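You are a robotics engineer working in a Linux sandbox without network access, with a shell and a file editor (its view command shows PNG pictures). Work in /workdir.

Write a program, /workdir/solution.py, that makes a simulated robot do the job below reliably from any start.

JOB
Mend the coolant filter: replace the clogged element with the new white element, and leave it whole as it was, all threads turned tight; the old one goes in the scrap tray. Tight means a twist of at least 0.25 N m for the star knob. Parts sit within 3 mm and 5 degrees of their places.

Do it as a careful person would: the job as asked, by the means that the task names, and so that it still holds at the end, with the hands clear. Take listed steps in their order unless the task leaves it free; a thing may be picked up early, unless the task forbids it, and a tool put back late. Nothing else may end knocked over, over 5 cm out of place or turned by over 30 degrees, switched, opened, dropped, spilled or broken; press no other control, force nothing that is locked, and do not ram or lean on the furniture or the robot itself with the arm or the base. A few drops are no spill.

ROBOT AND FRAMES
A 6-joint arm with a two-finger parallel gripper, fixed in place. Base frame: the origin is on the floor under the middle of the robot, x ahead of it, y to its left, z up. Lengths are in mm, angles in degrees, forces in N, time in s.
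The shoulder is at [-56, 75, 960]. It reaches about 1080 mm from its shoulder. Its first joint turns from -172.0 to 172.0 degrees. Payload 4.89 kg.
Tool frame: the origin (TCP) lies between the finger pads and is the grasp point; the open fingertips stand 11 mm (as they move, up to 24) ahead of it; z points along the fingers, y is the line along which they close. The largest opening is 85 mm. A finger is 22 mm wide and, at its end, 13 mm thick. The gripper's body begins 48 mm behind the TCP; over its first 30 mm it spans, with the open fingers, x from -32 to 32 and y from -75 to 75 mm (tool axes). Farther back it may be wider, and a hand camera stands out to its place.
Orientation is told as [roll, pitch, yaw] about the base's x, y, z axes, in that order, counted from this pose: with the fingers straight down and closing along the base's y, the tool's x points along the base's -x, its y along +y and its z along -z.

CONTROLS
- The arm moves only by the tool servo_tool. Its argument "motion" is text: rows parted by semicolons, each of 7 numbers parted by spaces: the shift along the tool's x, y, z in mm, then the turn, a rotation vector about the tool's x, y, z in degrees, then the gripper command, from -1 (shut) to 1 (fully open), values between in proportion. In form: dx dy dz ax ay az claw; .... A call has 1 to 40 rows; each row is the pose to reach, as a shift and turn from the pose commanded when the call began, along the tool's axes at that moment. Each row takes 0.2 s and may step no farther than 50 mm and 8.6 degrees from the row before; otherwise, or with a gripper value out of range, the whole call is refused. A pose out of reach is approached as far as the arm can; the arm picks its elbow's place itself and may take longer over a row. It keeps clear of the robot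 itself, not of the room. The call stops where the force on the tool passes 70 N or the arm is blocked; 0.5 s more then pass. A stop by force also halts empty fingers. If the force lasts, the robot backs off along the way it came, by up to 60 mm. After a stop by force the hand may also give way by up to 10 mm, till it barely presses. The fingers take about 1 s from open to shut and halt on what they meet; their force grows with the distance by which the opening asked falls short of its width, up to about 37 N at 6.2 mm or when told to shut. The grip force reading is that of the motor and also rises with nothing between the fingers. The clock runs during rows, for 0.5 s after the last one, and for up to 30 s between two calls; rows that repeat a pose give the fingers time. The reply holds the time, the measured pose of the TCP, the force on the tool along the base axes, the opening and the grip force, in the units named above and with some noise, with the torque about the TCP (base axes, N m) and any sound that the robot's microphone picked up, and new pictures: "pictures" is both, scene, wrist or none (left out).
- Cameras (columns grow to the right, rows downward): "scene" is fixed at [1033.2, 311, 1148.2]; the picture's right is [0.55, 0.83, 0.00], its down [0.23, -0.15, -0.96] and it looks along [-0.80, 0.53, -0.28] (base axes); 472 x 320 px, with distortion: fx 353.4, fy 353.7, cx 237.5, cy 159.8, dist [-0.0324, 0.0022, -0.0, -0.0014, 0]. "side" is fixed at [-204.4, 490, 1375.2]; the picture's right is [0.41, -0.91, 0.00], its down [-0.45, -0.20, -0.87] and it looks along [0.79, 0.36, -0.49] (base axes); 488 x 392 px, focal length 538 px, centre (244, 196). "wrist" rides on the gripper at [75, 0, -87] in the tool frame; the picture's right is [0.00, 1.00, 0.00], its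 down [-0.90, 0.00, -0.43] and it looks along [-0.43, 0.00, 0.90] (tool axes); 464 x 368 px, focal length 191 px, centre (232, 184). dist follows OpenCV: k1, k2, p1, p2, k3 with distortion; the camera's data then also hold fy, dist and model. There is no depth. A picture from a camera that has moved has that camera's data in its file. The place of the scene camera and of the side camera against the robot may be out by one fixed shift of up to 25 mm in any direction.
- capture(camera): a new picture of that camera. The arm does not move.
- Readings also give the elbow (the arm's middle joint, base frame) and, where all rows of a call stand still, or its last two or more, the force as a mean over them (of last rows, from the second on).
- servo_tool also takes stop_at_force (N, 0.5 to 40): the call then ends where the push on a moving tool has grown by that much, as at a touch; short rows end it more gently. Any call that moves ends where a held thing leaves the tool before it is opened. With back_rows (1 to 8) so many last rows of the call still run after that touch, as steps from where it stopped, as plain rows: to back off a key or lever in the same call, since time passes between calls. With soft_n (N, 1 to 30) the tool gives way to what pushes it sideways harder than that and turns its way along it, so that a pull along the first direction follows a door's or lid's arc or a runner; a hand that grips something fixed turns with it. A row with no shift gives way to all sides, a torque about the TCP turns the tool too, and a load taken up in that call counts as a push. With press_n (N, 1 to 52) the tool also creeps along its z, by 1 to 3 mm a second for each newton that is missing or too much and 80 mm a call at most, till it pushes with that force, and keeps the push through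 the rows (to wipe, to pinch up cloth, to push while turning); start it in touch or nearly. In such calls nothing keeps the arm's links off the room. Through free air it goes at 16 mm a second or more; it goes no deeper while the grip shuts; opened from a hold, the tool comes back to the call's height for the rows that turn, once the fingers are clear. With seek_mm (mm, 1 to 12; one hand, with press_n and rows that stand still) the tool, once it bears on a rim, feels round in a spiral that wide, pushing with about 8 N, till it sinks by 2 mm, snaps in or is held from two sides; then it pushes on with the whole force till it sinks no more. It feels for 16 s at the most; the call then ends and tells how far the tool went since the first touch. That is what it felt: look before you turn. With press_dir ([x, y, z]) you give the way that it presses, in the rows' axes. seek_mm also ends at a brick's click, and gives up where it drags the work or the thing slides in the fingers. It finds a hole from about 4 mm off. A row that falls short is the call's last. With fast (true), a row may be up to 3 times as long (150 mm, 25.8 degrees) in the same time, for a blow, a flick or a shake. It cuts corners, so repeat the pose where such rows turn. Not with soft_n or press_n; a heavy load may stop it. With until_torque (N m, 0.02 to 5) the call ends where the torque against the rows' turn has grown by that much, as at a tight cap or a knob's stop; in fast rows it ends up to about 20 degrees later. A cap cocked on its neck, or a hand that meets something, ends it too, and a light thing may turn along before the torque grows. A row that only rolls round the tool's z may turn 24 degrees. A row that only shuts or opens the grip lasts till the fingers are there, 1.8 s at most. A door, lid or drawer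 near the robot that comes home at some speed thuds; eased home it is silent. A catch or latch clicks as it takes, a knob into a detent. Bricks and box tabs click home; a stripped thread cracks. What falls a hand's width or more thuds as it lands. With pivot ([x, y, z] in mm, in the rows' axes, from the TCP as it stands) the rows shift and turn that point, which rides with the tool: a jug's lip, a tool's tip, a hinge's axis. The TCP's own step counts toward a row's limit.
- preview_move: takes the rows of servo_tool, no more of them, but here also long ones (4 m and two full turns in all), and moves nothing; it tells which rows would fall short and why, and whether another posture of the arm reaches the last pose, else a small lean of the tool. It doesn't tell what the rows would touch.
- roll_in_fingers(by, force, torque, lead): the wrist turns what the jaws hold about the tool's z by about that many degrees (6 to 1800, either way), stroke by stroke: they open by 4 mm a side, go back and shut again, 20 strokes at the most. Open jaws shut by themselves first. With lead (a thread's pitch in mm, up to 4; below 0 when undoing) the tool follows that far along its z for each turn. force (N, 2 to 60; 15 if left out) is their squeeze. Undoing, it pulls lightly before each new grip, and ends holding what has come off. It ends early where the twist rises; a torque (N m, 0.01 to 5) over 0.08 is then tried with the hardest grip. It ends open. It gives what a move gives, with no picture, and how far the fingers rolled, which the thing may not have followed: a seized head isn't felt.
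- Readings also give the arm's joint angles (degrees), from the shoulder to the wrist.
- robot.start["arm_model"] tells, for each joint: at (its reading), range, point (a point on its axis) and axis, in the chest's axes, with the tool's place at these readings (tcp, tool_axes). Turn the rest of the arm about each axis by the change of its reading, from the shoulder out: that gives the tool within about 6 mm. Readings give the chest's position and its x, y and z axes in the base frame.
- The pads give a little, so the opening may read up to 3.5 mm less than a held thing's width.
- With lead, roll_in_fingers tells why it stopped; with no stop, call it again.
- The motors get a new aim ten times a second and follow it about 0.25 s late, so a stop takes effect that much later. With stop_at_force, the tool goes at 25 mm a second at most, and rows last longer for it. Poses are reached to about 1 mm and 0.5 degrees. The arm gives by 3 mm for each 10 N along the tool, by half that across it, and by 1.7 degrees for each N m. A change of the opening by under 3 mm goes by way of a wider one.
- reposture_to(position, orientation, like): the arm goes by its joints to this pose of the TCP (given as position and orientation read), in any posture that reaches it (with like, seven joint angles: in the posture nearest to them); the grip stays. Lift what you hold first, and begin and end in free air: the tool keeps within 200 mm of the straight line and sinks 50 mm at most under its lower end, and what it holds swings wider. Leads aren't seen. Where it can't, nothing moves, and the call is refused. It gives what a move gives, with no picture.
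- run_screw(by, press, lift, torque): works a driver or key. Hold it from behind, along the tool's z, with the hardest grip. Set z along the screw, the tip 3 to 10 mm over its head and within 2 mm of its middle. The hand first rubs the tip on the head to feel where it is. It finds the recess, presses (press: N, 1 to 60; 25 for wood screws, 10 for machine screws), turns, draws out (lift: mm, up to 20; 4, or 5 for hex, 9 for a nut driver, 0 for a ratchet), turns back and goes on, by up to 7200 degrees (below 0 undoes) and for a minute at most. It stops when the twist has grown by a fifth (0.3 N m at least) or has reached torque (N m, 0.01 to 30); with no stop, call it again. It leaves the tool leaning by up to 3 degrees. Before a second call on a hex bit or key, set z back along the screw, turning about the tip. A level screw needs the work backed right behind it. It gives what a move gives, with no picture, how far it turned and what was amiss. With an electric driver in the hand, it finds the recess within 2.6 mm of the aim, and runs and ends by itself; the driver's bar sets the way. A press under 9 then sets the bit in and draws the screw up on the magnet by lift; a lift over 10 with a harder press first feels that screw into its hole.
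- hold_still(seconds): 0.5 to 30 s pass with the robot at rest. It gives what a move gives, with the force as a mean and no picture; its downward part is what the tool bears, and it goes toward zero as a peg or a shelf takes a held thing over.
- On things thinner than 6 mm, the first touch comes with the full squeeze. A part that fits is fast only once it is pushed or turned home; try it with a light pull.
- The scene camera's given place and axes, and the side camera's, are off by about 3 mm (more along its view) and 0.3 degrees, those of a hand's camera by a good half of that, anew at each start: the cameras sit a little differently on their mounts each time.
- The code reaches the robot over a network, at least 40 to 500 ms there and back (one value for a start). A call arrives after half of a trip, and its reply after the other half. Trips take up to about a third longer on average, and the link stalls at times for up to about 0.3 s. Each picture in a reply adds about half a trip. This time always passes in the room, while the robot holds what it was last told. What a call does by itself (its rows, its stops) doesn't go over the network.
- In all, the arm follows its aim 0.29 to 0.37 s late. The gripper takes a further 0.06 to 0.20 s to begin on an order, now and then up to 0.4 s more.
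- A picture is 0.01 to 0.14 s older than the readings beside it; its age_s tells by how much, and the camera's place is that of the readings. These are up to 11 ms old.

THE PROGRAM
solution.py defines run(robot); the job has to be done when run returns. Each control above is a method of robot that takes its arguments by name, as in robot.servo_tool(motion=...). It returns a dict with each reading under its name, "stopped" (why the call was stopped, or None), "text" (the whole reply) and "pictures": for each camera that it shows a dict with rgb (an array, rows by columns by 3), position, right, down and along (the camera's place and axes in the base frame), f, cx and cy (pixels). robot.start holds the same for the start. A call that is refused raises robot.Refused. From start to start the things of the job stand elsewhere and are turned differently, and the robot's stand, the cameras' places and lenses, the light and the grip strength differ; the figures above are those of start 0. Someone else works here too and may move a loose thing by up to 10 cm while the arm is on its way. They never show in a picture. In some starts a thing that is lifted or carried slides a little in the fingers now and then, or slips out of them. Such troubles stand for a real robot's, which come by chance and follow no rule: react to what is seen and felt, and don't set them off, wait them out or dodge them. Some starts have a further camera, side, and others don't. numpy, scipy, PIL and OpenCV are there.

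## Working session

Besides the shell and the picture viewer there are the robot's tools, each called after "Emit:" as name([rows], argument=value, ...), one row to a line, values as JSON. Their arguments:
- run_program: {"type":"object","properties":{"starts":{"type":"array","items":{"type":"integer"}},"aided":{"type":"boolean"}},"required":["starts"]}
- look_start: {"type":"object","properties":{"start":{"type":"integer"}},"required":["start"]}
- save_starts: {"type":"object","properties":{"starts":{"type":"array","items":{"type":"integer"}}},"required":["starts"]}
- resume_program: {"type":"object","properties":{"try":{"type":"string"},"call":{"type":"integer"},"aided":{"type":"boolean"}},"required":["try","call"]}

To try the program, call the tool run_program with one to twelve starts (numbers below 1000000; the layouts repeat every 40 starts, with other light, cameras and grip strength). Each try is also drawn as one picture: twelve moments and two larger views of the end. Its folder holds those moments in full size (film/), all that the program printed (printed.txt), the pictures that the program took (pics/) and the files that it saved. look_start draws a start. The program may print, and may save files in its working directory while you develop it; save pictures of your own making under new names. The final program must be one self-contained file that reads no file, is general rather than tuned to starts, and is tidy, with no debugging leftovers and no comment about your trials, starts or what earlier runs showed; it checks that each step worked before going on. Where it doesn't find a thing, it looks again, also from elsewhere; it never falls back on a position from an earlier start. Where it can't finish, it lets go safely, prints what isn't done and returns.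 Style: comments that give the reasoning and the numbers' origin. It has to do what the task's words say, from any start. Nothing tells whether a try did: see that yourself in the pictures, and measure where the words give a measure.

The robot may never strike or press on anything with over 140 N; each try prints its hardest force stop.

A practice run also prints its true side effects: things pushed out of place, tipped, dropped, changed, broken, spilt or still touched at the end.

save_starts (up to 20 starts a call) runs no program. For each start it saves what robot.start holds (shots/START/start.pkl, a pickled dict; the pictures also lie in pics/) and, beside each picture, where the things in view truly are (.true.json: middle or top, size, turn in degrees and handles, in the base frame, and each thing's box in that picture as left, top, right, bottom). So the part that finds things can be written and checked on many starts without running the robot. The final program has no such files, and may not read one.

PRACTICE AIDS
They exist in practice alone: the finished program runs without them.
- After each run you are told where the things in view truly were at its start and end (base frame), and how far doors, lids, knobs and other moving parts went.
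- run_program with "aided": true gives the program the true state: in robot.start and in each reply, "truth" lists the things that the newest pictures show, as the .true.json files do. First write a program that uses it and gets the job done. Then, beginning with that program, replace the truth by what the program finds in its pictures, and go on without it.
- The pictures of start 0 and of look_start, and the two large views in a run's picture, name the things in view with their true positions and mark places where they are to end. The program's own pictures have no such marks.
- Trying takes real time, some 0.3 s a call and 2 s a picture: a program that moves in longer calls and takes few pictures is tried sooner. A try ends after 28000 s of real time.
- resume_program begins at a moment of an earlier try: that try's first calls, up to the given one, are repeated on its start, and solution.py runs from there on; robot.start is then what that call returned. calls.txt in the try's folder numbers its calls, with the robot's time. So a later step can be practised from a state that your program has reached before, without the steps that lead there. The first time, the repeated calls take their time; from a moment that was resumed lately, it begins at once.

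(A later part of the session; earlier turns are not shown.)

```bash
cd /workdir && ls && wc -l sol.py sol_v1.py dev_tail.py && sed -n 1,420p sol.py
```

```text
aided1.py
an1.py
dev_tail.py
ds.py
ex1.py
ex2.py
ex3.py
ex4.py
ex5.py
ex6.py
ex7.py
ex8.py
exh.py
exp_drop.py
fallen.pkl
lg.py
lib0.py
mont.py
mounts.pkl
ov.py
pics
pk.py
runs
shots
sm.py
sol.py
sol_v1.py
solution.py
start0
summ.py
t1.py
t10.py
t11.py
t12.py
t2.py
t3.py
t4.py
t5.py
t6.py
t7.py
t8.py
t9.pkl
t9.py
v
vis.py
  1113 sol.py
   967 sol_v1.py
    44 dev_tail.py
  2124 total
"""Replace the coolant filter's clogged element, guided by the wrist camera and by touch.

Knob and canister come off and are parked on bare bench, the clogged element goes into the
scrap tray, and then the white element, the canister and the knob go on, as the leaflet shows.
Every part is looked for anew right before it is gripped, and again after it is let go.
Lengths are in mm, angles in degrees, forces in N, twists in N m.
"""
from dataclasses import dataclass, field

import cv2
import numpy as np
from scipy.optimize import minimize
from scipy.spatial.transform import Rotation

EAST, NORTH, UP = np.eye(3)
FLAT = np.array([1., 1., 0.])

# The hand, from the robot's description (tool frame).
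CAMERA = np.array([75., 0., -87.])
FULL_OPENING = 85.
FINGER_REACH = 24.

# The filter's dimensions. Heights count from the bench, whose own height is measured.
USUAL_BENCH = 740.      # height of a work bench; only aims the first looks
ROD_TOP = 144.
BLOCK_RADIUS = 62.      # the blue block with its plate and ports
LOW_THINGS = 45.        # block, tray, collets and tubes are all lower than this
PITCH = 1.25            # M8 thread, right-handed
TRAY_SIZE = np.array([120., 140.])
TRAY_RIM, TRAY_FLOOR = 30., 4.

TRAVEL = 205.           # TCP height at which empty fingers clear the knob by 20 mm
CARRY = ROD_TOP + 30    # a carried part's foot; it still clears the rod after a slide
HOVER = 36.             # TCP over a part for the last look: fingertips 12 mm above it
STROKE = 240.           # a multiple of the lobes' 60 degrees that the last joint can turn
TIGHT = 0.33            # the 0.25 N m asked for, and a third more for the reading's noise
LEANS = [0, -8, -16, -24, -32]      # tipping the fingers outward adds reach
MOST_LEAN = 45.         # with more, the camera or the wrist would touch the bench
ATTEMPTS = 10


class Mishap(Exception):
    """Something went wrong that another look and another attempt may mend."""


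class Stuck(Exception):
    """The job cannot be finished."""


# ---------------------------------------------------------------- geometry

def turn(vector):
    return Rotation.from_rotvec(np.asarray(vector, float), degrees=True).as_matrix()


def rotation_vector(matrix):
    return Rotation.from_matrix(matrix).as_rotvec(degrees=True)


def hand(yaw, lean=0.):
    """Tool axes with the fingers down. Where yaw is the bearing from the robot, the camera is on
    the robot's side, and a lean below zero tips the fingers outward, which adds reach."""
    return turn(UP * yaw) @ np.diag([-1., 1., -1.]) @ turn(NORTH * lean)


def heading(vector):
    return np.degrees(np.arctan2(vector[1], vector[0]))


def yaw_of(tool):
    return heading(np.cross(tool[:, 1], UP))


def any_yaw(preferred):
    return preferred + np.arange(0, 360, 15)


def wrap(angle, period=360.):
    return (angle + period / 2) % period - period / 2


def unit(vectors):
    return vectors / (np.linalg.norm(vectors, axis=-1, keepdims=True) + 1e-9)


def apart(a, b):
    """Distance as seen from above."""
    return np.linalg.norm((a - b)[..., :2], axis=-1)


def at_height(point, z):
    return np.array([point[0], point[1], z])


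def circle(radius, count):
    angles = np.arange(count) * 2 * np.pi / count
    return radius * np.c_[np.cos(angles), np.sin(angles), np.zeros(count)]


def square(middle, reach, step):
    """A level grid of points, rows by columns by 3; x grows with the column, y with the row."""
    offsets = np.arange(-reach, reach + 1, step)
    return middle + offsets[None, :, None] * EAST + offsets[:, None, None] * NORTH


def batches(points):
    return [points[first:first + 1000] for first in range(0, len(points), 1000)]


def climb(score, start, steps):
    """The nearest maximum of score, and its value."""
    simplex = start + np.vstack([np.zeros(len(steps)), np.diag(steps)])
    best = minimize(lambda x: -score(x), start, method='Nelder-Mead',
                    options=dict(initial_simplex=simplex, xatol=0.05, fatol=1e-3))
    return best.x, -best.fun


# ---------------------------------------------------------------- seeing

class Shape:
    """A turned part's edges, from its profile (radius, z), with the origin amid its top face."""

    def __init__(self, profile, holes=(), lobes=0., count=36):
        profile = np.array(profile, float)
        self.radius, self.length, self.lobes = profile[:, 0].max(), -profile[-1, 1], lobes
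        # Each ring of edge points lies between two faces, given by normals (outward, upward).
        faces = [(0, 1)] + [(-dz, dr) for dr, dz in np.diff(profile, axis=0)] + [(0, -1)]
        rings = [(r, z, faces[i:i + 2], count) for i, (r, z) in enumerate(profile)]
        rings += [(r, z, [faces[0 if z == 0 else -1]] * 2, count // 3) for r, z in holes]
        edges = []
        for r, z, between, n in rings:
            out, phase = circle(1, n), np.arange(n)[:, None] * 12 * np.pi / n
            radius = r + lobes * np.cos(phase)
            tangent = unit(np.cross(UP, out) * radius - out * 6 * lobes * np.sin(phase))
            normals = [np.cross(tangent, UP) * outward + UP * up for outward, up in between]
            edges.append([out * radius + UP * z, tangent, *normals])
        self.points, self.tangents, *self.normals = np.concatenate(edges, axis=1)

    def outline(self, eyes):
        """Edge points, their tangents and whether they show, for each eye in the part's frame."""
        sight = eyes[:, None] - self.points
        above, below = ((sight * normal).sum(-1) > 0 for normal in self.normals)
        points, tangents = (np.broadcast_to(a, sight.shape) for a in (self.points, self.tangents))
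        if self.lobes:      # the knob is black all over, so only its silhouette shows
            return points, tangents, above ^ below
        # A cylinder adds the two lines along which the sight grazes its side.
        graze = np.arccos(self.radius / np.maximum(apart(eyes, 0), self.radius))[:, None]
        angles = np.arctan2(eyes[:, 1:2], eyes[:, :1]) + graze * np.repeat([-1, 1], 6)
        z = np.broadcast_to(-self.length * np.tile(np.linspace(0.25, 0.95, 6), 2), angles.shape)
        sides = np.dstack([self.radius * np.cos(angles), self.radius * np.sin(angles), z])
        return (np.hstack([points, sides]), np.hstack([tangents, np.zeros_like(sides) + UP]),
                np.hstack([above | below, np.broadcast_to(graze > 0.6, angles.shape)]))


class View:
    """A picture with its camera. A wrist picture also knows what the hand itself hides."""

    def __init__(self, picture, arm=None):
        self.rgb = np.float32(picture['rgb'])
        self.axes = np.array([picture[key] for key in ('right', 'down', 'along')], float)
        self.eye = np.array(picture['position'], float)
        self.focal = np.array([picture['f'], picture.get('fy', picture['f'])])
        self.middle = np.array([picture['cx'], picture['cy']]) - 0.5
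        # Ratios of the colours (warmth, greenness) don't change with shade or exposure; the
        # third layer is the lightness. The 8 grey levels keep grain in the dark from counting.
        soft = cv2.GaussianBlur(self.rgb, (0, 0), 1.0)
        red, green, blue = np.moveaxis(np.log(soft + 8), -1, 0)
        self.tint = np.dstack([red - blue, green - (red + blue) / 2, (red + green + blue) / 3])
        self.red = (red - green > 0.55) & (green - blue < 0.3)
        self.glare = soft.max(-1) > 250
        self.clear = np.ones(self.red.shape, np.float32)
        if arm is not None:
            self.tcp, self.tool = arm.tcp, arm.tool
            self._hide_hand(arm.opening)
            self.eye = self.eye + arm.tool @ arm.mount
            self.edges = [self._edge_tensor(blur) for blur in (0.7, 1.5)]

    def _hide_hand(self, opening):
        rows, columns = np.indices(self.clear.shape)
        rays = self.ray(np.dstack([columns, rows])) @ self.tool
        for x in (13, 0, -13):      # a finger is 22 mm wide; the hand's body begins at z = -48
            hit = CAMERA + rays * (x - CAMERA[0]) / np.minimum(rays[..., :1], -1e-6)
            outward, back = abs(hit[..., 1]) - opening / 2, FINGER_REACH + 2 - hit[..., 2]
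            self.clear[(back > 0) & (-2 < outward) & (outward < 20 + back) | (hit[..., 2] < -48)] = 0

    def _edge_tensor(self, blur):
        """Gradient products over all colours: the canister differs from the bench mostly in hue."""
        soft = cv2.GaussianBlur(self.rgb, (0, 0), blur)
        gx, gy = (cv2.Scharr(soft, -1, *order) * (blur / 32) for order in ((1, 0), (0, 1)))
        return np.dstack([(gx * gx).mean(-1), (2 * gx * gy).mean(-1), (gy * gy).mean(-1), self.clear])

    def ray(self, pixels):
        flat = (pixels - self.middle) / self.focal
        return unit(np.concatenate([flat, np.ones_like(flat[..., :1])], -1) @ self.axes)

    def project(self, points):
        local = (points - self.eye) @ self.axes.T
        return local[..., :2] / np.maximum(local[..., 2:], 1) * self.focal + self.middle

    def sample(self, layer, points):
        """A picture layer at a 2-D array of points in the room; zero outside the picture."""
        return cv2.remap(np.float32(layer), np.float32(self.project(points)), None, cv2.INTER_LINEAR)

    def match(self, shape, tops, frames, coarse=False):
        """How well each pose's outline lies on edges that run its way: about 0.5 for the real
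        part, under 0.3 for clutter. Contrast saturates, so that one strong edge cannot win."""
        frames = np.broadcast_to(frames, (len(tops), 3, 3))
        points, tangents, shown = shape.outline(np.einsum('hi,hij->hj', self.eye - tops, frames))
        back = frames.transpose(0, 2, 1)
        points = tops[:, None] + points @ back
        tx, ty = np.moveaxis(unit(self.project(points + tangents @ back) - self.project(points)), -1, 0)
        xx, xy, yy, clear = np.moveaxis(self.sample(self.edges[coarse], points), -1, 0)
        energy = xx * tx * tx + xy * tx * ty + yy * ty * ty
        across, along = np.sqrt(abs(xx + yy - energy)), np.sqrt(abs(energy))
        weight = shown * clear
        fit = (across - along) / (across + along + 6) * weight
        return fit.sum(1) / np.maximum(weight.sum(1), 0.6 * shown.sum(1) + 1e-6)

    def hide(self, shape, top, frame):
        """Mark what a held part covers as unseen."""
        rim = circle(shape.radius + 5, 16)
        corners = self.project(top + np.vstack([rim, rim - UP * (shape.length + 5)]) @ frame.T)
        cv2.fillConvexPoly(self.clear, cv2.convexHull(np.int32(corners)), 0)

    def red_patches(self, z):
        """(area, place) of each red patch, taken to lie at height z."""
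        _, _, stats, middles = cv2.connectedComponentsWithStats(np.uint8(self.red))
        patches = []
        for pixels, ray in zip(stats[1:, cv2.CC_STAT_AREA], self.ray(middles[1:])):
            if ray[2] < 0:
                distance = (z - self.eye[2]) / ray[2]
                patches.append((pixels * distance ** 2 / self.focal.prod(), self.eye + ray * distance))
        return patches

    def usual_tint(self, points):
        """The most common tint among these points; the median, drawn into the densest cluster."""
        tints = self.sample(self.tint, points)[self.sample(self.clear, points) > 0.99]
        usual = np.median(tints, axis=0)
        for share in (0.7, 0.5, 0.4, 0.3, 0.3):
            distance = np.linalg.norm((tints - usual) * [1, 1, 0.2], axis=1)
            usual = tints[distance <= np.quantile(distance, share)].mean(0)
        return usual


@dataclass(eq=False)
class Part:
    name: str
    shape: Shape
    height: float
    width: float        # between the pads
    seat: float         # height of its top when fitted
    depth: float        # of the TCP under its top when gripped
    rests: tuple        # the tilts at which it can lie
    tints: tuple        # least and most warmth, greenness and lightness of its top over the bench's
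    least_match: float = 0.3
    top: np.ndarray = None
    frame: np.ndarray = field(default_factory=lambda: np.eye(3))
    on_rod: bool = True
    upset: bool = False     # it was dropped or lost, so it may lie anyhow

    @property
    def opening(self):
        return min(self.width + 22, FULL_OPENING)

    @property
    def tilt(self):
        return np.degrees(np.arccos(self.frame[2, 2].clip(-1, 1)))

    @property
    def upright(self):
        return self.tilt < 20

    @property
    def spin(self):
        return heading(self.frame[:, 0])

    @property
    def foot(self):
        """The spot under its middle, on whatever it rests."""
        return self.top - self.resting(self.frame)

    def hull(self, frame):
        """Its outermost points, from its top; the two small rings stand for the knob's hub."""
        hub = circle(9.5, 12)
        return np.vstack([self.shape.points, hub, hub - UP * self.height]) @ frame.T

    def resting(self, frame):
        """Where its top is, from its foot, when it is turned so."""
        return frame[:, 2] * FLAT * self.shape.length / 2 - UP * self.hull(frame)[:, 2].min()

    def column(self):
        """The top and the radius of an upright cylinder that holds it."""
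        points = self.top + self.hull(self.frame)
        return at_height(self.foot, points[:, 2].max()), apart(points, self.foot).max()

    def frames(self, tilt):
        """The ways it can be turned at this tilt, in steps that the outline fit can bridge."""
        spins = np.arange(0, 60, 12) if self.shape.lobes else [self.spin]
        headings = any_yaw(0) if tilt % 180 else [0]
        return np.array([turn(UP * toward) @ turn(NORTH * tilt) @ turn(UP * spin)
                         for toward in headings for spin in spins])


def make_parts():
    """Knob, canister, clogged and white element. Grey things are 0.15 warmer than the bluish
    bench, brown ones 0.65. The grips leave the rod's tip 10 mm or more short of the palm, and the
    fingertips on the knob 5 mm over what it stands on. The knob lies on lobes and hub at 53 degrees."""
    star = Shape([(18.55, -1.7), (18.55, -12)], lobes=1.8, count=72)
    can = Shape([(23.8, 0), (27.8, -5.3), (27.8, -94)], holes=[(4.5, 0)])
    element = Shape([(19.5, 0), (19.9, -3.2), (19.9, -72)], holes=[(4.9, 0), (4.9, -72)])
    black, metal = ([-0.15, -0.15, -3], [0.4, 0.15, -0.08]), ([-0.1, -0.15, -0.45], [0.4, 0.15, 0.9])
    brown, white = ([0.4, -0.15, -1.3], [1.1, 0.25, 0.1]), ([-0.1, -0.15, -0.2], [0.4, 0.15, 1.2])
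    return (Part('star knob', star, 26, 38, 160, -1, (53, 90, 180), black, least_match=0.4),
            Part('canister', can, 94, 56, 134, 16, (90, 180), metal),
            Part('clogged element', element, 72, 40, 118, 11, (90,), brown),
            Part('white element', element, 72, 40, 118, 11, (90,), white, on_rod=False))


# ---------------------------------------------------------------- moving

class Arm:
    """The robot's calls, in base coordinates, with their stops turned into Mishaps."""

    def __init__(self, robot):
        self.robot = robot
        self.model = {key: np.array(value, float) for key, value in robot.start['arm_model'].items()}
        self.chest = np.array(robot.start['chest position'], float)
        self.chest_axes = np.array(robot.start['chest axes'], float).T
        self.foot = self.chest + self.chest_axes @ self.model['point'][0]
        self.mount = np.zeros(3)    # how far the wrist camera sits off its given place
        self.claw = 1.
        self.load = None            # width of what the fingers should be holding
        self._read(robot.start)

    def _read(self, reply):
        self.tcp = np.array(reply['position'], float)
        self.tool = Rotation.from_euler('xyz', reply['orientation'], degrees=True).as_matrix() @ hand(0)
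        self.joints = np.array(reply['joint angles'], float)
        self.opening = reply['grip_width']
        self.twist = abs(reply['moment'][2])

    def bearing(self, point):
        return heading(point - self.foot)

    def _forward(self, joints):
        axes, origin, lines = self.chest_axes, self.chest, []
        for change, point, axis in zip(joints - self.model['at'], self.model['point'], self.model['axis']):
            lines.append((axes @ axis, origin + axes @ point))
            step = turn(axis * change)
            origin, axes = origin + axes @ (point - step @ point), axes @ step
        tcp = origin + axes @ self.model['tcp']
        jacobian = np.array([np.r_[np.cross(axis, tcp - point), 200 * axis] for axis, point in lines]).T
        return tcp, axes @ self.model['tool_axes'].T, jacobian

    def solve(self, tcp, tool):
        """Joint angles for a pose in the present posture, or None if it is out of easy reach.
        A radian counts as 200 mm. The elbow stays 14 degrees short of straight."""
        joints = self.joints.copy()
        joints[0] += wrap(self.bearing(tcp) - self.bearing(self.tcp))
        joints[3] = max(joints[3], 40)
        joints[6] = wrap(joints[0] - yaw_of(tool))
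        for _ in range(30):
            now, axes, jacobian = self._forward(joints)
            error = np.r_[tcp - now, 200 * np.radians(rotation_vector(tool @ axes.T))]
            if np.linalg.norm(error) < 0.5:
                within = abs(joints - self.model['range'].mean(1)) <= np.ptp(self.model['range'], axis=1) / 2 - 5
                return joints if joints[3] > 14 and within[[0, 1, 4, 5, 6]].all() else None
            change = jacobian.T @ np.linalg.solve(jacobian @ jacobian.T + 100 * np.eye(6), error)
            joints += np.degrees(change).clip(-15, 15)
            joints[3] = max(joints[3], 8)
        return None

    def reaches(self, tcp, tool):
        return self.solve(tcp, tool) is not None

    def rows(self, rows, **options):
        motion = ';'.join(' '.join(f'{value:.3f}' for value in (*row, self.claw)) for row in rows)
        reply = self.robot.servo_tool(motion=motion, **options)
        self._read(reply)
        stopped = reply['stopped'] or ''
        if self.load and (self.opening < self.load - 6 or 'left the tool' in stopped):
            self.load = None
            raise Mishap('it slipped out of the fingers')
        if 'passed its limit' in stopped or 'blocked' in stopped:
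            raise Mishap('the hand ran into something')
        return reply

    def move(self, tcp, tool=None, step=40., touch=None):
        """Go straight to a pose; with touch, stop at that force. True if it stopped early."""
        tool = self.tool if tool is None else tool
        joints = self.solve(tcp, tool)
        if joints is None:
            raise Mishap('a pose is out of reach')
        # Swing the way round that keeps the last joint within its range.
        swing = wrap(yaw_of(tool) - yaw_of(self.tool))
        change = joints - self.joints
        swing += 360 * round((change[0] - change[6] - swing) / 360)
        tip = rotation_vector((turn(UP * swing) @ self.tool).T @ tool)
        count = int(max(np.linalg.norm(tcp - self.tcp) / step, (abs(swing) + np.linalg.norm(tip)) / 8.3)) + 1
        way = [(self.tcp + (tcp - self.tcp) * share, turn(UP * swing * share) @ self.tool @ turn(tip * share))
               for share in np.arange(count + 1) / count]
        options = {} if touch is None else {'stop_at_force': touch}
        for first in range(0, count, 20):   # 20 rows turn under 180 degrees, as rotation vectors must
            (origin, axes), *poses = way[first:first + 21]
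            if self.rows([np.r_[(p - origin) @ axes, rotation_vector(axes.T @ r)] for p, r in poses],
                         **options)['stopped']:
                return True
        return False

    def roll(self, angle, lead=0., **options):
        """Turn about the tool's z (clockwise from above), along a thread of that lead."""
        count = int(abs(angle) / 24.01) + 1
        angles = angle * np.arange(1, count + 1) / count
        return bool(self.rows([(0, 0, lead * a / 360, 0, 0, a) for a in angles], **options)['stopped'])

    def seek(self):
        """Feel for the hole, pressing straight down even where the hand leans."""
        self.rows(np.zeros((3, 6)), press_n=8, seek_mm=4, press_dir=[float(v) for v in -UP @ self.tool])

    def open(self, opening=FULL_OPENING):
```

```bash
cd /workdir && sed -n 420,800p sol.py
```

```text
    def open(self, opening=FULL_OPENING):
        self.claw, self.load = 2 * opening / FULL_OPENING - 1, None
        if abs(self.opening - opening) > 2:
            self.rows(np.zeros((1, 6)))

    def shut(self, width):
        self.claw = -1.
        self.rows(np.zeros((1, 6)))
        if not -4 < self.opening - width < 6:   # the pads give; the knob is 4 mm wider over its tips
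            raise Mishap(f'the fingers shut to {self.opening:.0f} mm, not {width:.0f} mm')
        self.load = width

    def look(self):
        """A wrist picture; the still row lets the arm settle, as pictures lag the readings."""
        return View(self.rows(np.zeros((1, 6)), pictures='wrist')['pictures']['wrist'], self)


# ---------------------------------------------------------------- the bench and what is on it

class Scene:
    """What the wrist pictures have told so far."""
    REACH, CELL = 400, 5    # of the map of bare bench round the filter

    def __init__(self):
        self.parts = make_parts()
        self.bench = USUAL_BENCH
        self.axis = None        # where the rod's line meets the bench
        self.tint = None        # of the bench
        self.tray, self.tray_yaw = None, 0.
        self.cells = self.bare = None

    def settle(self, axis):
        self.axis, self.bench = axis, axis[2]
        self.cells = square(axis, self.REACH, self.CELL)
        self.bare = np.zeros(self.cells.shape[:2], bool)

    def map_bench(self, view):
        """Note which cells show the bench's own colour and no edge, as that of a thin tube (the
        lightness changing by 5 % a pixel, and well over the grain). A newer look overrules an older."""
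        plain = (abs(view.tint - self.tint) < [0.1, 0.06, 0.5]).all(-1) & ~view.glare
        slope = np.sqrt(view.edges[0][..., 0] + view.edges[0][..., 2]) / np.exp(view.tint[..., 2])
        plain &= slope < max(0.05, 8 * np.quantile(slope, 0.1))
        seen = view.sample(view.clear, self.cells) > 0.99
        self.bare[seen] = view.sample(plain, self.cells)[seen] > 0.6

    def _on_map(self, layer, points):
        index = np.rint((points - self.cells[0, 0])[..., :2] / self.CELL).astype(int).clip(0, len(layer) - 1)
        return layer[index[..., 1], index[..., 0]]

    def room(self, points, ignoring=None):
        """Distance from each point to the nearest cell that is not known to be bare. A part that
        is ignored also hid up to 12 mm of the bench behind it."""
        bare = self.bare
        if ignoring is not None:
            top, radius = ignoring.column()
            bare = bare | (apart(self.cells, top) < radius + 12)
        distance = cv2.distanceTransform(np.pad(np.uint8(bare), 1), cv2.DIST_L2, 5)[1:-1, 1:-1]
        return self.CELL * self._on_map(distance, points)

    def in_tray(self, points):
        return (abs((points - self.tray) @ turn(UP * self.tray_yaw))[..., :2] < TRAY_SIZE / 2 - 8).all(-1)

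    def footholds(self, near, reach):
        """Spots where a loose part can rest: in the tray, or with some bare bench within 5 cm,
        which rules out the floor and the pictures on the leaflet."""
        feet = square(at_height(near, self.bench), reach, 3).reshape(-1, 3)
        in_tray = self.in_tray(feet)
        in_open = self._on_map(cv2.blur(np.float32(self.bare), (21, 21)), feet) > 0.2
        feet = feet + in_tray[:, None] * UP * TRAY_FLOOR
        return feet[(in_tray | in_open) & (apart(feet, self.axis) > BLOCK_RADIUS - 10)]

    def find_tray(self, view, near, reach=200, cell=4):
        """Fit the tray's rectangle: red inside counts for it, other colours inside and red just
        outside count against it, and what is hidden counts neither way."""
        points = square(at_height(near, self.bench + TRAY_RIM / 2), reach, cell)
        red, clear = view.sample(view.red * view.clear, points), view.sample(view.clear, points)
        best = least = 0.25     # so much of the tray must show

        def total(layer, mask):
            return cv2.filter2D(layer, -1, np.float32(mask), borderType=cv2.BORDER_CONSTANT)

        for yaw in range(0, 180, 6):
            beyond = (abs(square(0, 112, cell) @ turn(UP * yaw))[..., :2] - TRAY_SIZE / 2).max(-1)
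            inside = beyond < 0
            score = (total(2 * red - clear, inside) - total(red, ~inside & (beyond < 20))) / inside.sum()
            score -= apart(points, near) / 5000     # where part of it is hidden, the nearest fit wins
            if score.max() > best:
                best = score.max()
                self.tray, self.tray_yaw = at_height(points.reshape(-1, 3)[score.argmax()], self.bench), yaw
        return best > least

    def _coloured_like(self, view, part, feet, frame):
        """Those feet at which the part's colour shows: on its top if upright, else amid its side,
        which may be darker."""
        fallen = frame[2, 2] < 0.9
        spot = circle(4, 8) - frame[:, 2] * part.shape.length / 2 if fallen else circle(12, 8)
        points = (feet + part.resting(frame))[:, None] + spot
        tint = np.median(view.sample(view.tint, points), axis=1) - self.tint
        return feet[(view.sample(view.clear, points).min(1) > 0.9)
                    & (tint + fallen * UP > part.tints[0]).all(1) & (tint < part.tints[1]).all(1)]

    def _refine(self, view, part, foot, frame, ways):
        """Shift a pose along two ways and turn it until it fits best: (match, top, frame). Only an
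        upset part may lean, as on a tube, and only where that gains 0.01 for each degree."""
        axes = np.eye(3)[[part.upset, part.upset, part.shape.lobes > 0 or abs(frame[2, 2]) < 0.9]]

        def pose(x):
            turned = turn(x[2:] @ axes) @ frame
            return foot + x[:2] @ ways + part.resting(turned), turned

        def fit(x, coarse):
            top, turned = pose(x)
            return view.match(part.shape, top[None], turned, coarse)[0] - 0.01 * apart(x[2:] @ axes, 0)

        x, steps = np.zeros(2 + len(axes)), np.array([1, 1] + [2] * len(axes))
        x, _ = climb(lambda x: fit(x, True), x, 1.5 * steps)
        x, score = climb(lambda x: fit(x, False), x, 0.5 * steps)
        return (score, *pose(x))

    def _fits(self, view, part, feet, tilt=0, ways=np.array([EAST, NORTH])):
        """Up to four different poses at these feet that fit well: (match, top, frame)."""
        frames, fits = part.frames(tilt), []
        feet = [self._coloured_like(view, part, batch, frames[0]) for batch in batches(feet)]
        if not sum(map(len, feet)):
            return fits
        feet = np.vstack(feet)
        scores = np.array([np.concatenate([view.match(part.shape, batch + part.resting(frame), frame, True)
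                                           for batch in batches(feet)]) for frame in frames])
        while len(fits) < 4 and scores.max() > max(0.1, 0.5 * max([0] + [fit[0] for fit in fits])):
            row, column = np.unravel_index(scores.argmax(), scores.shape)
            fits.append(self._refine(view, part, feet[column], frames[row], ways))
            scores[np.ix_(frames[:, :, 2] @ frames[row, :, 2] > 0.7,
                          np.linalg.norm(feet - feet[column], axis=1) < 12)] = 0
        return fits

    def find_level(self, view, part, near, reach):
        """The upright part's top and frame, looked for at the height of near; or None."""
        fits = self._fits(view, part, square(near - UP * part.height, reach, 3).reshape(-1, 3))
        score, *pose = max(fits, key=lambda fit: fit[0], default=[0])
        return pose if score > part.least_match else None

    def find(self, view, part, near, reach):
        """Look for the part on the rod and on the bench within reach of near, and note its pose."""
        options = []
        if part.top is not None and apart(part.top, self.axis) < 30:    # it was last on or over the rod
            feet = self.axis + np.arange(part.seat - part.height - 4, ROD_TOP + 3, 2)[:, None] * UP
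            ways = np.array([UP, unit(np.cross(view.eye - self.axis, UP))])
            for score, top, frame in self._fits(view, part, feet, ways=ways):
                if apart(top, self.axis) < 3 and top[2] > self.bench + part.seat - 10:
                    options.append((score + 0.05, top, frame, True))    # rod and seat hide some edges
        for tilt in (0, *part.rests) if part.upset else (0,):
            options += [(*fit, False) for fit in self._fits(view, part, self.footholds(near, reach), tilt)]
        options = [option for option in options if option[0] > part.least_match]
        if options:     # from afar, a part turned end for end fits nearly as well: then nothing has changed
            _, part.top, part.frame, part.on_rod = max(
                options, key=lambda option: option[0] + 0.03 * option[2][:, 2] @ part.frame[:, 2])
        return bool(options)

    def clearance(self, part, tcp, tool):
        """The least gap between the open hand and everything but this part. The hand is taken as
        balls round its fingertips, knuckles, body, the two boxes at its wrist, and the wrist."""
        half = part.opening / 2
        balls = np.array([(0, side * (half + out), z, radius) for side in (-1, 1) for out, z, radius in
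                          ((6, 12, 12), (10, -10, 13), (15, -35, 18), (8, -62, 26))]
                         + [(0, 0, -85, 36), (50, 0, -100, 24), (82, 0, -97, 28), (-48, 0, -115, 30),
                            (0, 0, -160, 45), (0, 0, -240, 60)])
        middles, radii = tcp + balls[:, :3] @ tool.T, balls[:, 3]
        columns = [other.column() for other in self.parts if other is not part and other.top is not None]
        columns.append((self.axis + UP * ROD_TOP, 4))
        gaps = [(apart(middles, top) - radius - 2, middles[:, 2] - top[2]) for top, radius in columns
                if apart(tcp, self.axis) > 30 or apart(top, self.axis) > 10]
        gaps.append((self.room(middles, ignoring=part), middles[:, 2] - self.bench - LOW_THINGS))
        beside, above = np.moveaxis(gaps, 1, 0)
        outside = np.hypot(beside.clip(0), above.clip(0)) + np.maximum(beside, above).clip(None, 0)
        return (outside - radii).min()

    def parking_place(self, part, radius, robot, near):
        """Bare bench with room for the hand, not far from near, and close enough to the robot
        that upright fingers still reach it should someone move the part by 10 cm."""
        others = [self.axis] + [other.foot for other in self.parts if other is not part and other.top is not None]
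        spacing = np.min([apart(self.cells, other) for other in others], axis=0)
        room = self.room(self.cells)
        merit = (room.clip(0, 65) + 0.5 * spacing.clip(0, 130) - 0.1 * apart(self.cells, near)
                 - 0.3 * (apart(self.cells, robot) - 780).clip(0))
        merit[(room < radius + 10) | (spacing < 75) | (apart(self.cells, robot) > 900)] = -np.inf
        if not np.isfinite(merit.max()):
            raise Mishap('no bare bench was seen')
        return self.cells.reshape(-1, 3)[merit.argmax()]


# ---------------------------------------------------------------- the job

class Job:
    def __init__(self, robot):
        self.robot = robot
        self.arm = Arm(robot)
        self.scene = Scene()
        self.knob, self.canister, self.clogged, self.white = self.scene.parts
        self.held = None        # the part in the fingers, with its top and its axes in the tool frame
        self.held_top = self.held_frame = None
        self.tight = False

    # ---- getting about

    def rise(self, z):
        """Straight up to height z, or as high as the arm reaches there."""
        arm = self.arm
        for height in np.arange(z, arm.tcp[2] + 4, -15):
            if arm.reaches(at_height(arm.tcp, height), arm.tool):
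                arm.move(at_height(arm.tcp, height), step=20)
                return

    def travel(self, tcp, tool):
        """Take the empty hand to a pose by a way that passes over everything on the bench."""
        arm, level = self.arm, self.scene.bench + TRAVEL
        self.rise(level)
        if tcp[2] < level:
            arm.move(at_height(tcp, level), tool)
        arm.move(tcp, tool)

    def look_at(self, point, distance, swing=0., lean=0.):
        """Look at a point from that far, 15 degrees off the tool's z, where no finger hides it."""
        yaw = self.arm.bearing(point) + swing
        for extra in (0, -8, 8, -16, 16, -24, 24, -32, 32):
            tool = hand(yaw, lean + extra)
            tcp = point - tool @ (CAMERA + distance * turn(NORTH * -15) @ UP)
            if tcp[2] > self.scene.bench + TRAVEL - 10 and self.arm.reaches(tcp, tool):
                if distance > 250:
                    self.rise(self.scene.bench + TRAVEL)
                self.arm.move(tcp, tool)
                return self.arm.look()
        raise Mishap('no pose gives that view')

    def posture(self, part, tcp_for, yaws, leans, least_room=-np.inf):
        """The TCP, given by tcp_for(tool), and the tool axes for gripping or setting down a part: in
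        reach, also at carrying height, and else with much room, little lean and near the first yaw."""
        arm, options = self.arm, []
        for yaw in yaws:
            for lean in leans:
                tool = hand(yaw, lean)
                room = self.scene.clearance(part, tcp_for(tool), tool)
                cost = 0.04 * abs(wrap(yaw - yaws[0])) + 0.4 * abs(lean) - min(room, 20) - 3 * min(room, 5)
                if room > least_room:
                    options.append((cost, tcp_for(tool), tool))
        for _, tcp, tool in sorted(options, key=lambda option: option[0]):
            if arm.reaches(tcp, tool) and arm.reaches(at_height(tcp, self.carrying_height(part)), tool):
                return tcp, tool
        raise Mishap('the hand cannot get there')

    def carrying_height(self, part):
        return self.scene.bench + CARRY + part.height - part.depth

    # ---- finding things

    def leads(self):
        """Places worth a look: big red patches, as the scrap tray stands beside the filter; after
        those, a ring round the robot."""
        arm = self.arm
        pictures = self.robot.start['pictures'].values()
        patches = [patch for picture in pictures for patch in View(picture).red_patches(USUAL_BENCH + 15)]
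        for area, place in sorted(patches, key=lambda patch: -patch[0])[:4]:
            if area > 2500 and apart(place, arm.foot) < 1200:   # a seventh of the tray
                yield place
        first = arm.bearing(arm.tcp)
        for swing in (0, 35, 70, 35, 0, -35, -70, -105):
            yield at_height(arm.foot, USUAL_BENCH) + turn(UP * (first + swing)) @ EAST * 800

    def find_filter(self):
        for lead in self.leads():
            # The hand stays 20 cm short of the lead, off the machines that may stand beyond it.
            for short, lean in ((30, -12), (150, 0)):
                try:
                    aim = lead - short * unit((lead - self.arm.foot) * FLAT)
                    found = self.spot_knob(self.look_at(aim, 440, lean=lean), lead)
                    if found:
                        return self.measure_filter(*found)
                except Mishap as mishap:
                    print(f'Looking for the filter: {mishap}.')
        raise Stuck('the filter was not found')

    def spot_knob(self, view, near):
        """The knob's top and frame, if it shows beside the tray. The leaflet has pictures of the
        knob too, so the canister's outline must show under it (about 0.23; by chance 0.05)."""
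        scene, knob = self.scene, self.knob
        if not scene.find_tray(view, near, reach=400):
            return None
        scene.tint = view.usual_tint(square(scene.tray, 110, 4))
        found = scene.find_level(view, knob, scene.tray + UP * knob.seat, 320)
        if not found or view.match(self.canister.shape, found[0][None] - UP * knob.height, np.eye(3))[0] < 0.12:
            return None
        scene.tint = view.usual_tint(square(found[0] - UP * knob.seat, 200, 5))
        return found

    def measure_filter(self, top, frame):
        """Sight the knob from all round. The lines of sight must meet, which gives both the rod's
        axis and how far the camera sits off its given place."""
        arm, scene, knob = self.arm, self.scene, self.knob
        equations, values = [0.1 * np.eye(3, 6, 3)], [np.zeros(3)]    # sights 0.2 mm, mount 2 mm
        for swing, lean, distance in ((0, 0, 200), (120, 0, 150), (60, 18, 155), (-30, -22, 150),
                                      (-75, 18, 155), (-120, -22, 150)):
            view = self.look_at(top, distance, swing, lean)
            found = scene.find_level(view, knob, top, 24)
            if found:
                top, frame = found
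                sight = unit(top - view.eye)
                across = np.eye(3) - np.outer(sight, sight)
                equations.append(np.hstack([across, -across @ view.tool]))
                values.append(across @ view.eye)
        matrix, values = np.vstack(equations), np.concatenate(values)
        solution = np.linalg.lstsq(matrix, values, rcond=None)[0]
        if len(equations) < 5 or abs(matrix @ solution - values).max() > 1.5:
            raise Mishap('the sightings of the knob do not agree')
        knob.top, knob.frame, arm.mount = solution[:3], frame, solution[3:]
        scene.settle(knob.top - UP * knob.seat)
        for part in (self.canister, self.clogged):
            part.top = scene.axis + UP * part.seat

    def survey(self, point, swing, sought):
        """Look over the bench round a point, and note which of the other parts have been moved."""
        scene = self.scene
        view = self.look_at(at_height(point, scene.bench), 440, swing)
        scene.map_bench(view)
        scene.find_tray(view, scene.tray)
        for part in scene.parts:
            if part is not sought and part.top is not None and not part.on_rod:
                if not scene.find(view, part, part.foot, 9):
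                    scene.find(view, part, part.foot, 130)
        return view

    def locate(self, part):
        """Find a part: near where it last was, then from other sides, then all over the bench."""
        scene = self.scene
        last = scene.axis if part.top is None else part.foot
        ring = circle(180, 4) @ turn(UP * (self.arm.bearing(scene.axis) + 45))
        for point, swing in [(last, 0), (last, 90), (last, -90)] + [(scene.axis + way, 0) for way in ring]:
            try:
                view = self.survey(point, swing, part)
                if scene.find(view, part, point, 130) or scene.find(view, part, point, 280):
                    return
            except Mishap as mishap:
                print(f'Looking for the {part.name}: {mishap}.')
            part.upset = True
        raise Stuck(f'the {part.name} was not found')

    def seated(self, part):
        """Whether the part is home on the rod, by a close and slanting look at its top. That tells
        the height to about 2 mm; a part caught on the rod's tip stands 10 mm high or more."""
        arm, scene = self.arm, self.scene
        if not part.on_rod:
            return False
        hover = at_height(scene.axis, max(part.top[2] + HOVER, scene.bench + ROD_TOP + 20))
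        if np.linalg.norm(arm.tcp - hover) > 15:
            self.travel(hover, hand(arm.bearing(scene.axis)))
        return (scene.find(arm.look(), part, scene.axis, 0) and part.on_rod
                and part.top[2] < scene.bench + part.seat + 4.5)

    # ---- gripping and carrying

    def look_closely(self, part):
        """Measure the part's pose from right over it; it must be as the look from afar showed."""
        view, foot, upright = self.arm.look(), part.foot, part.upright
        if not self.scene.find(view, part, foot, 12) or apart(part.foot, foot) > 10:
            self.scene.find(view, part, foot, 130)
            raise Mishap('it is no longer where it was')
        if part.upright != upright:
            raise Mishap('it does not stand as it seemed to')

    def take(self, part, tcp, tool):
        arm = self.arm
        if arm.move(tcp, tool, touch=6):
            raise Mishap('the open hand touched something')
        arm.shut(part.width)
        # Shutting centres the part between the pads and sets it parallel to them.
        frame, between_pads = arm.tool.T @ part.frame, np.array([1, 0, 1])
        self.held, self.held_top = part, (part.top - arm.tcp) @ arm.tool * between_pads
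        self.held_frame = turn(np.degrees(np.cross(frame[:, 2], unit(frame[:, 2] * between_pads)))) @ frame

    def grip(self, part, goals):
        """Grip an upright part by its top, leaning the hand if it or a goal is far away."""
        arm, scene = self.arm, self.scene
        bearing, spin = arm.bearing(part.top), part.spin
```

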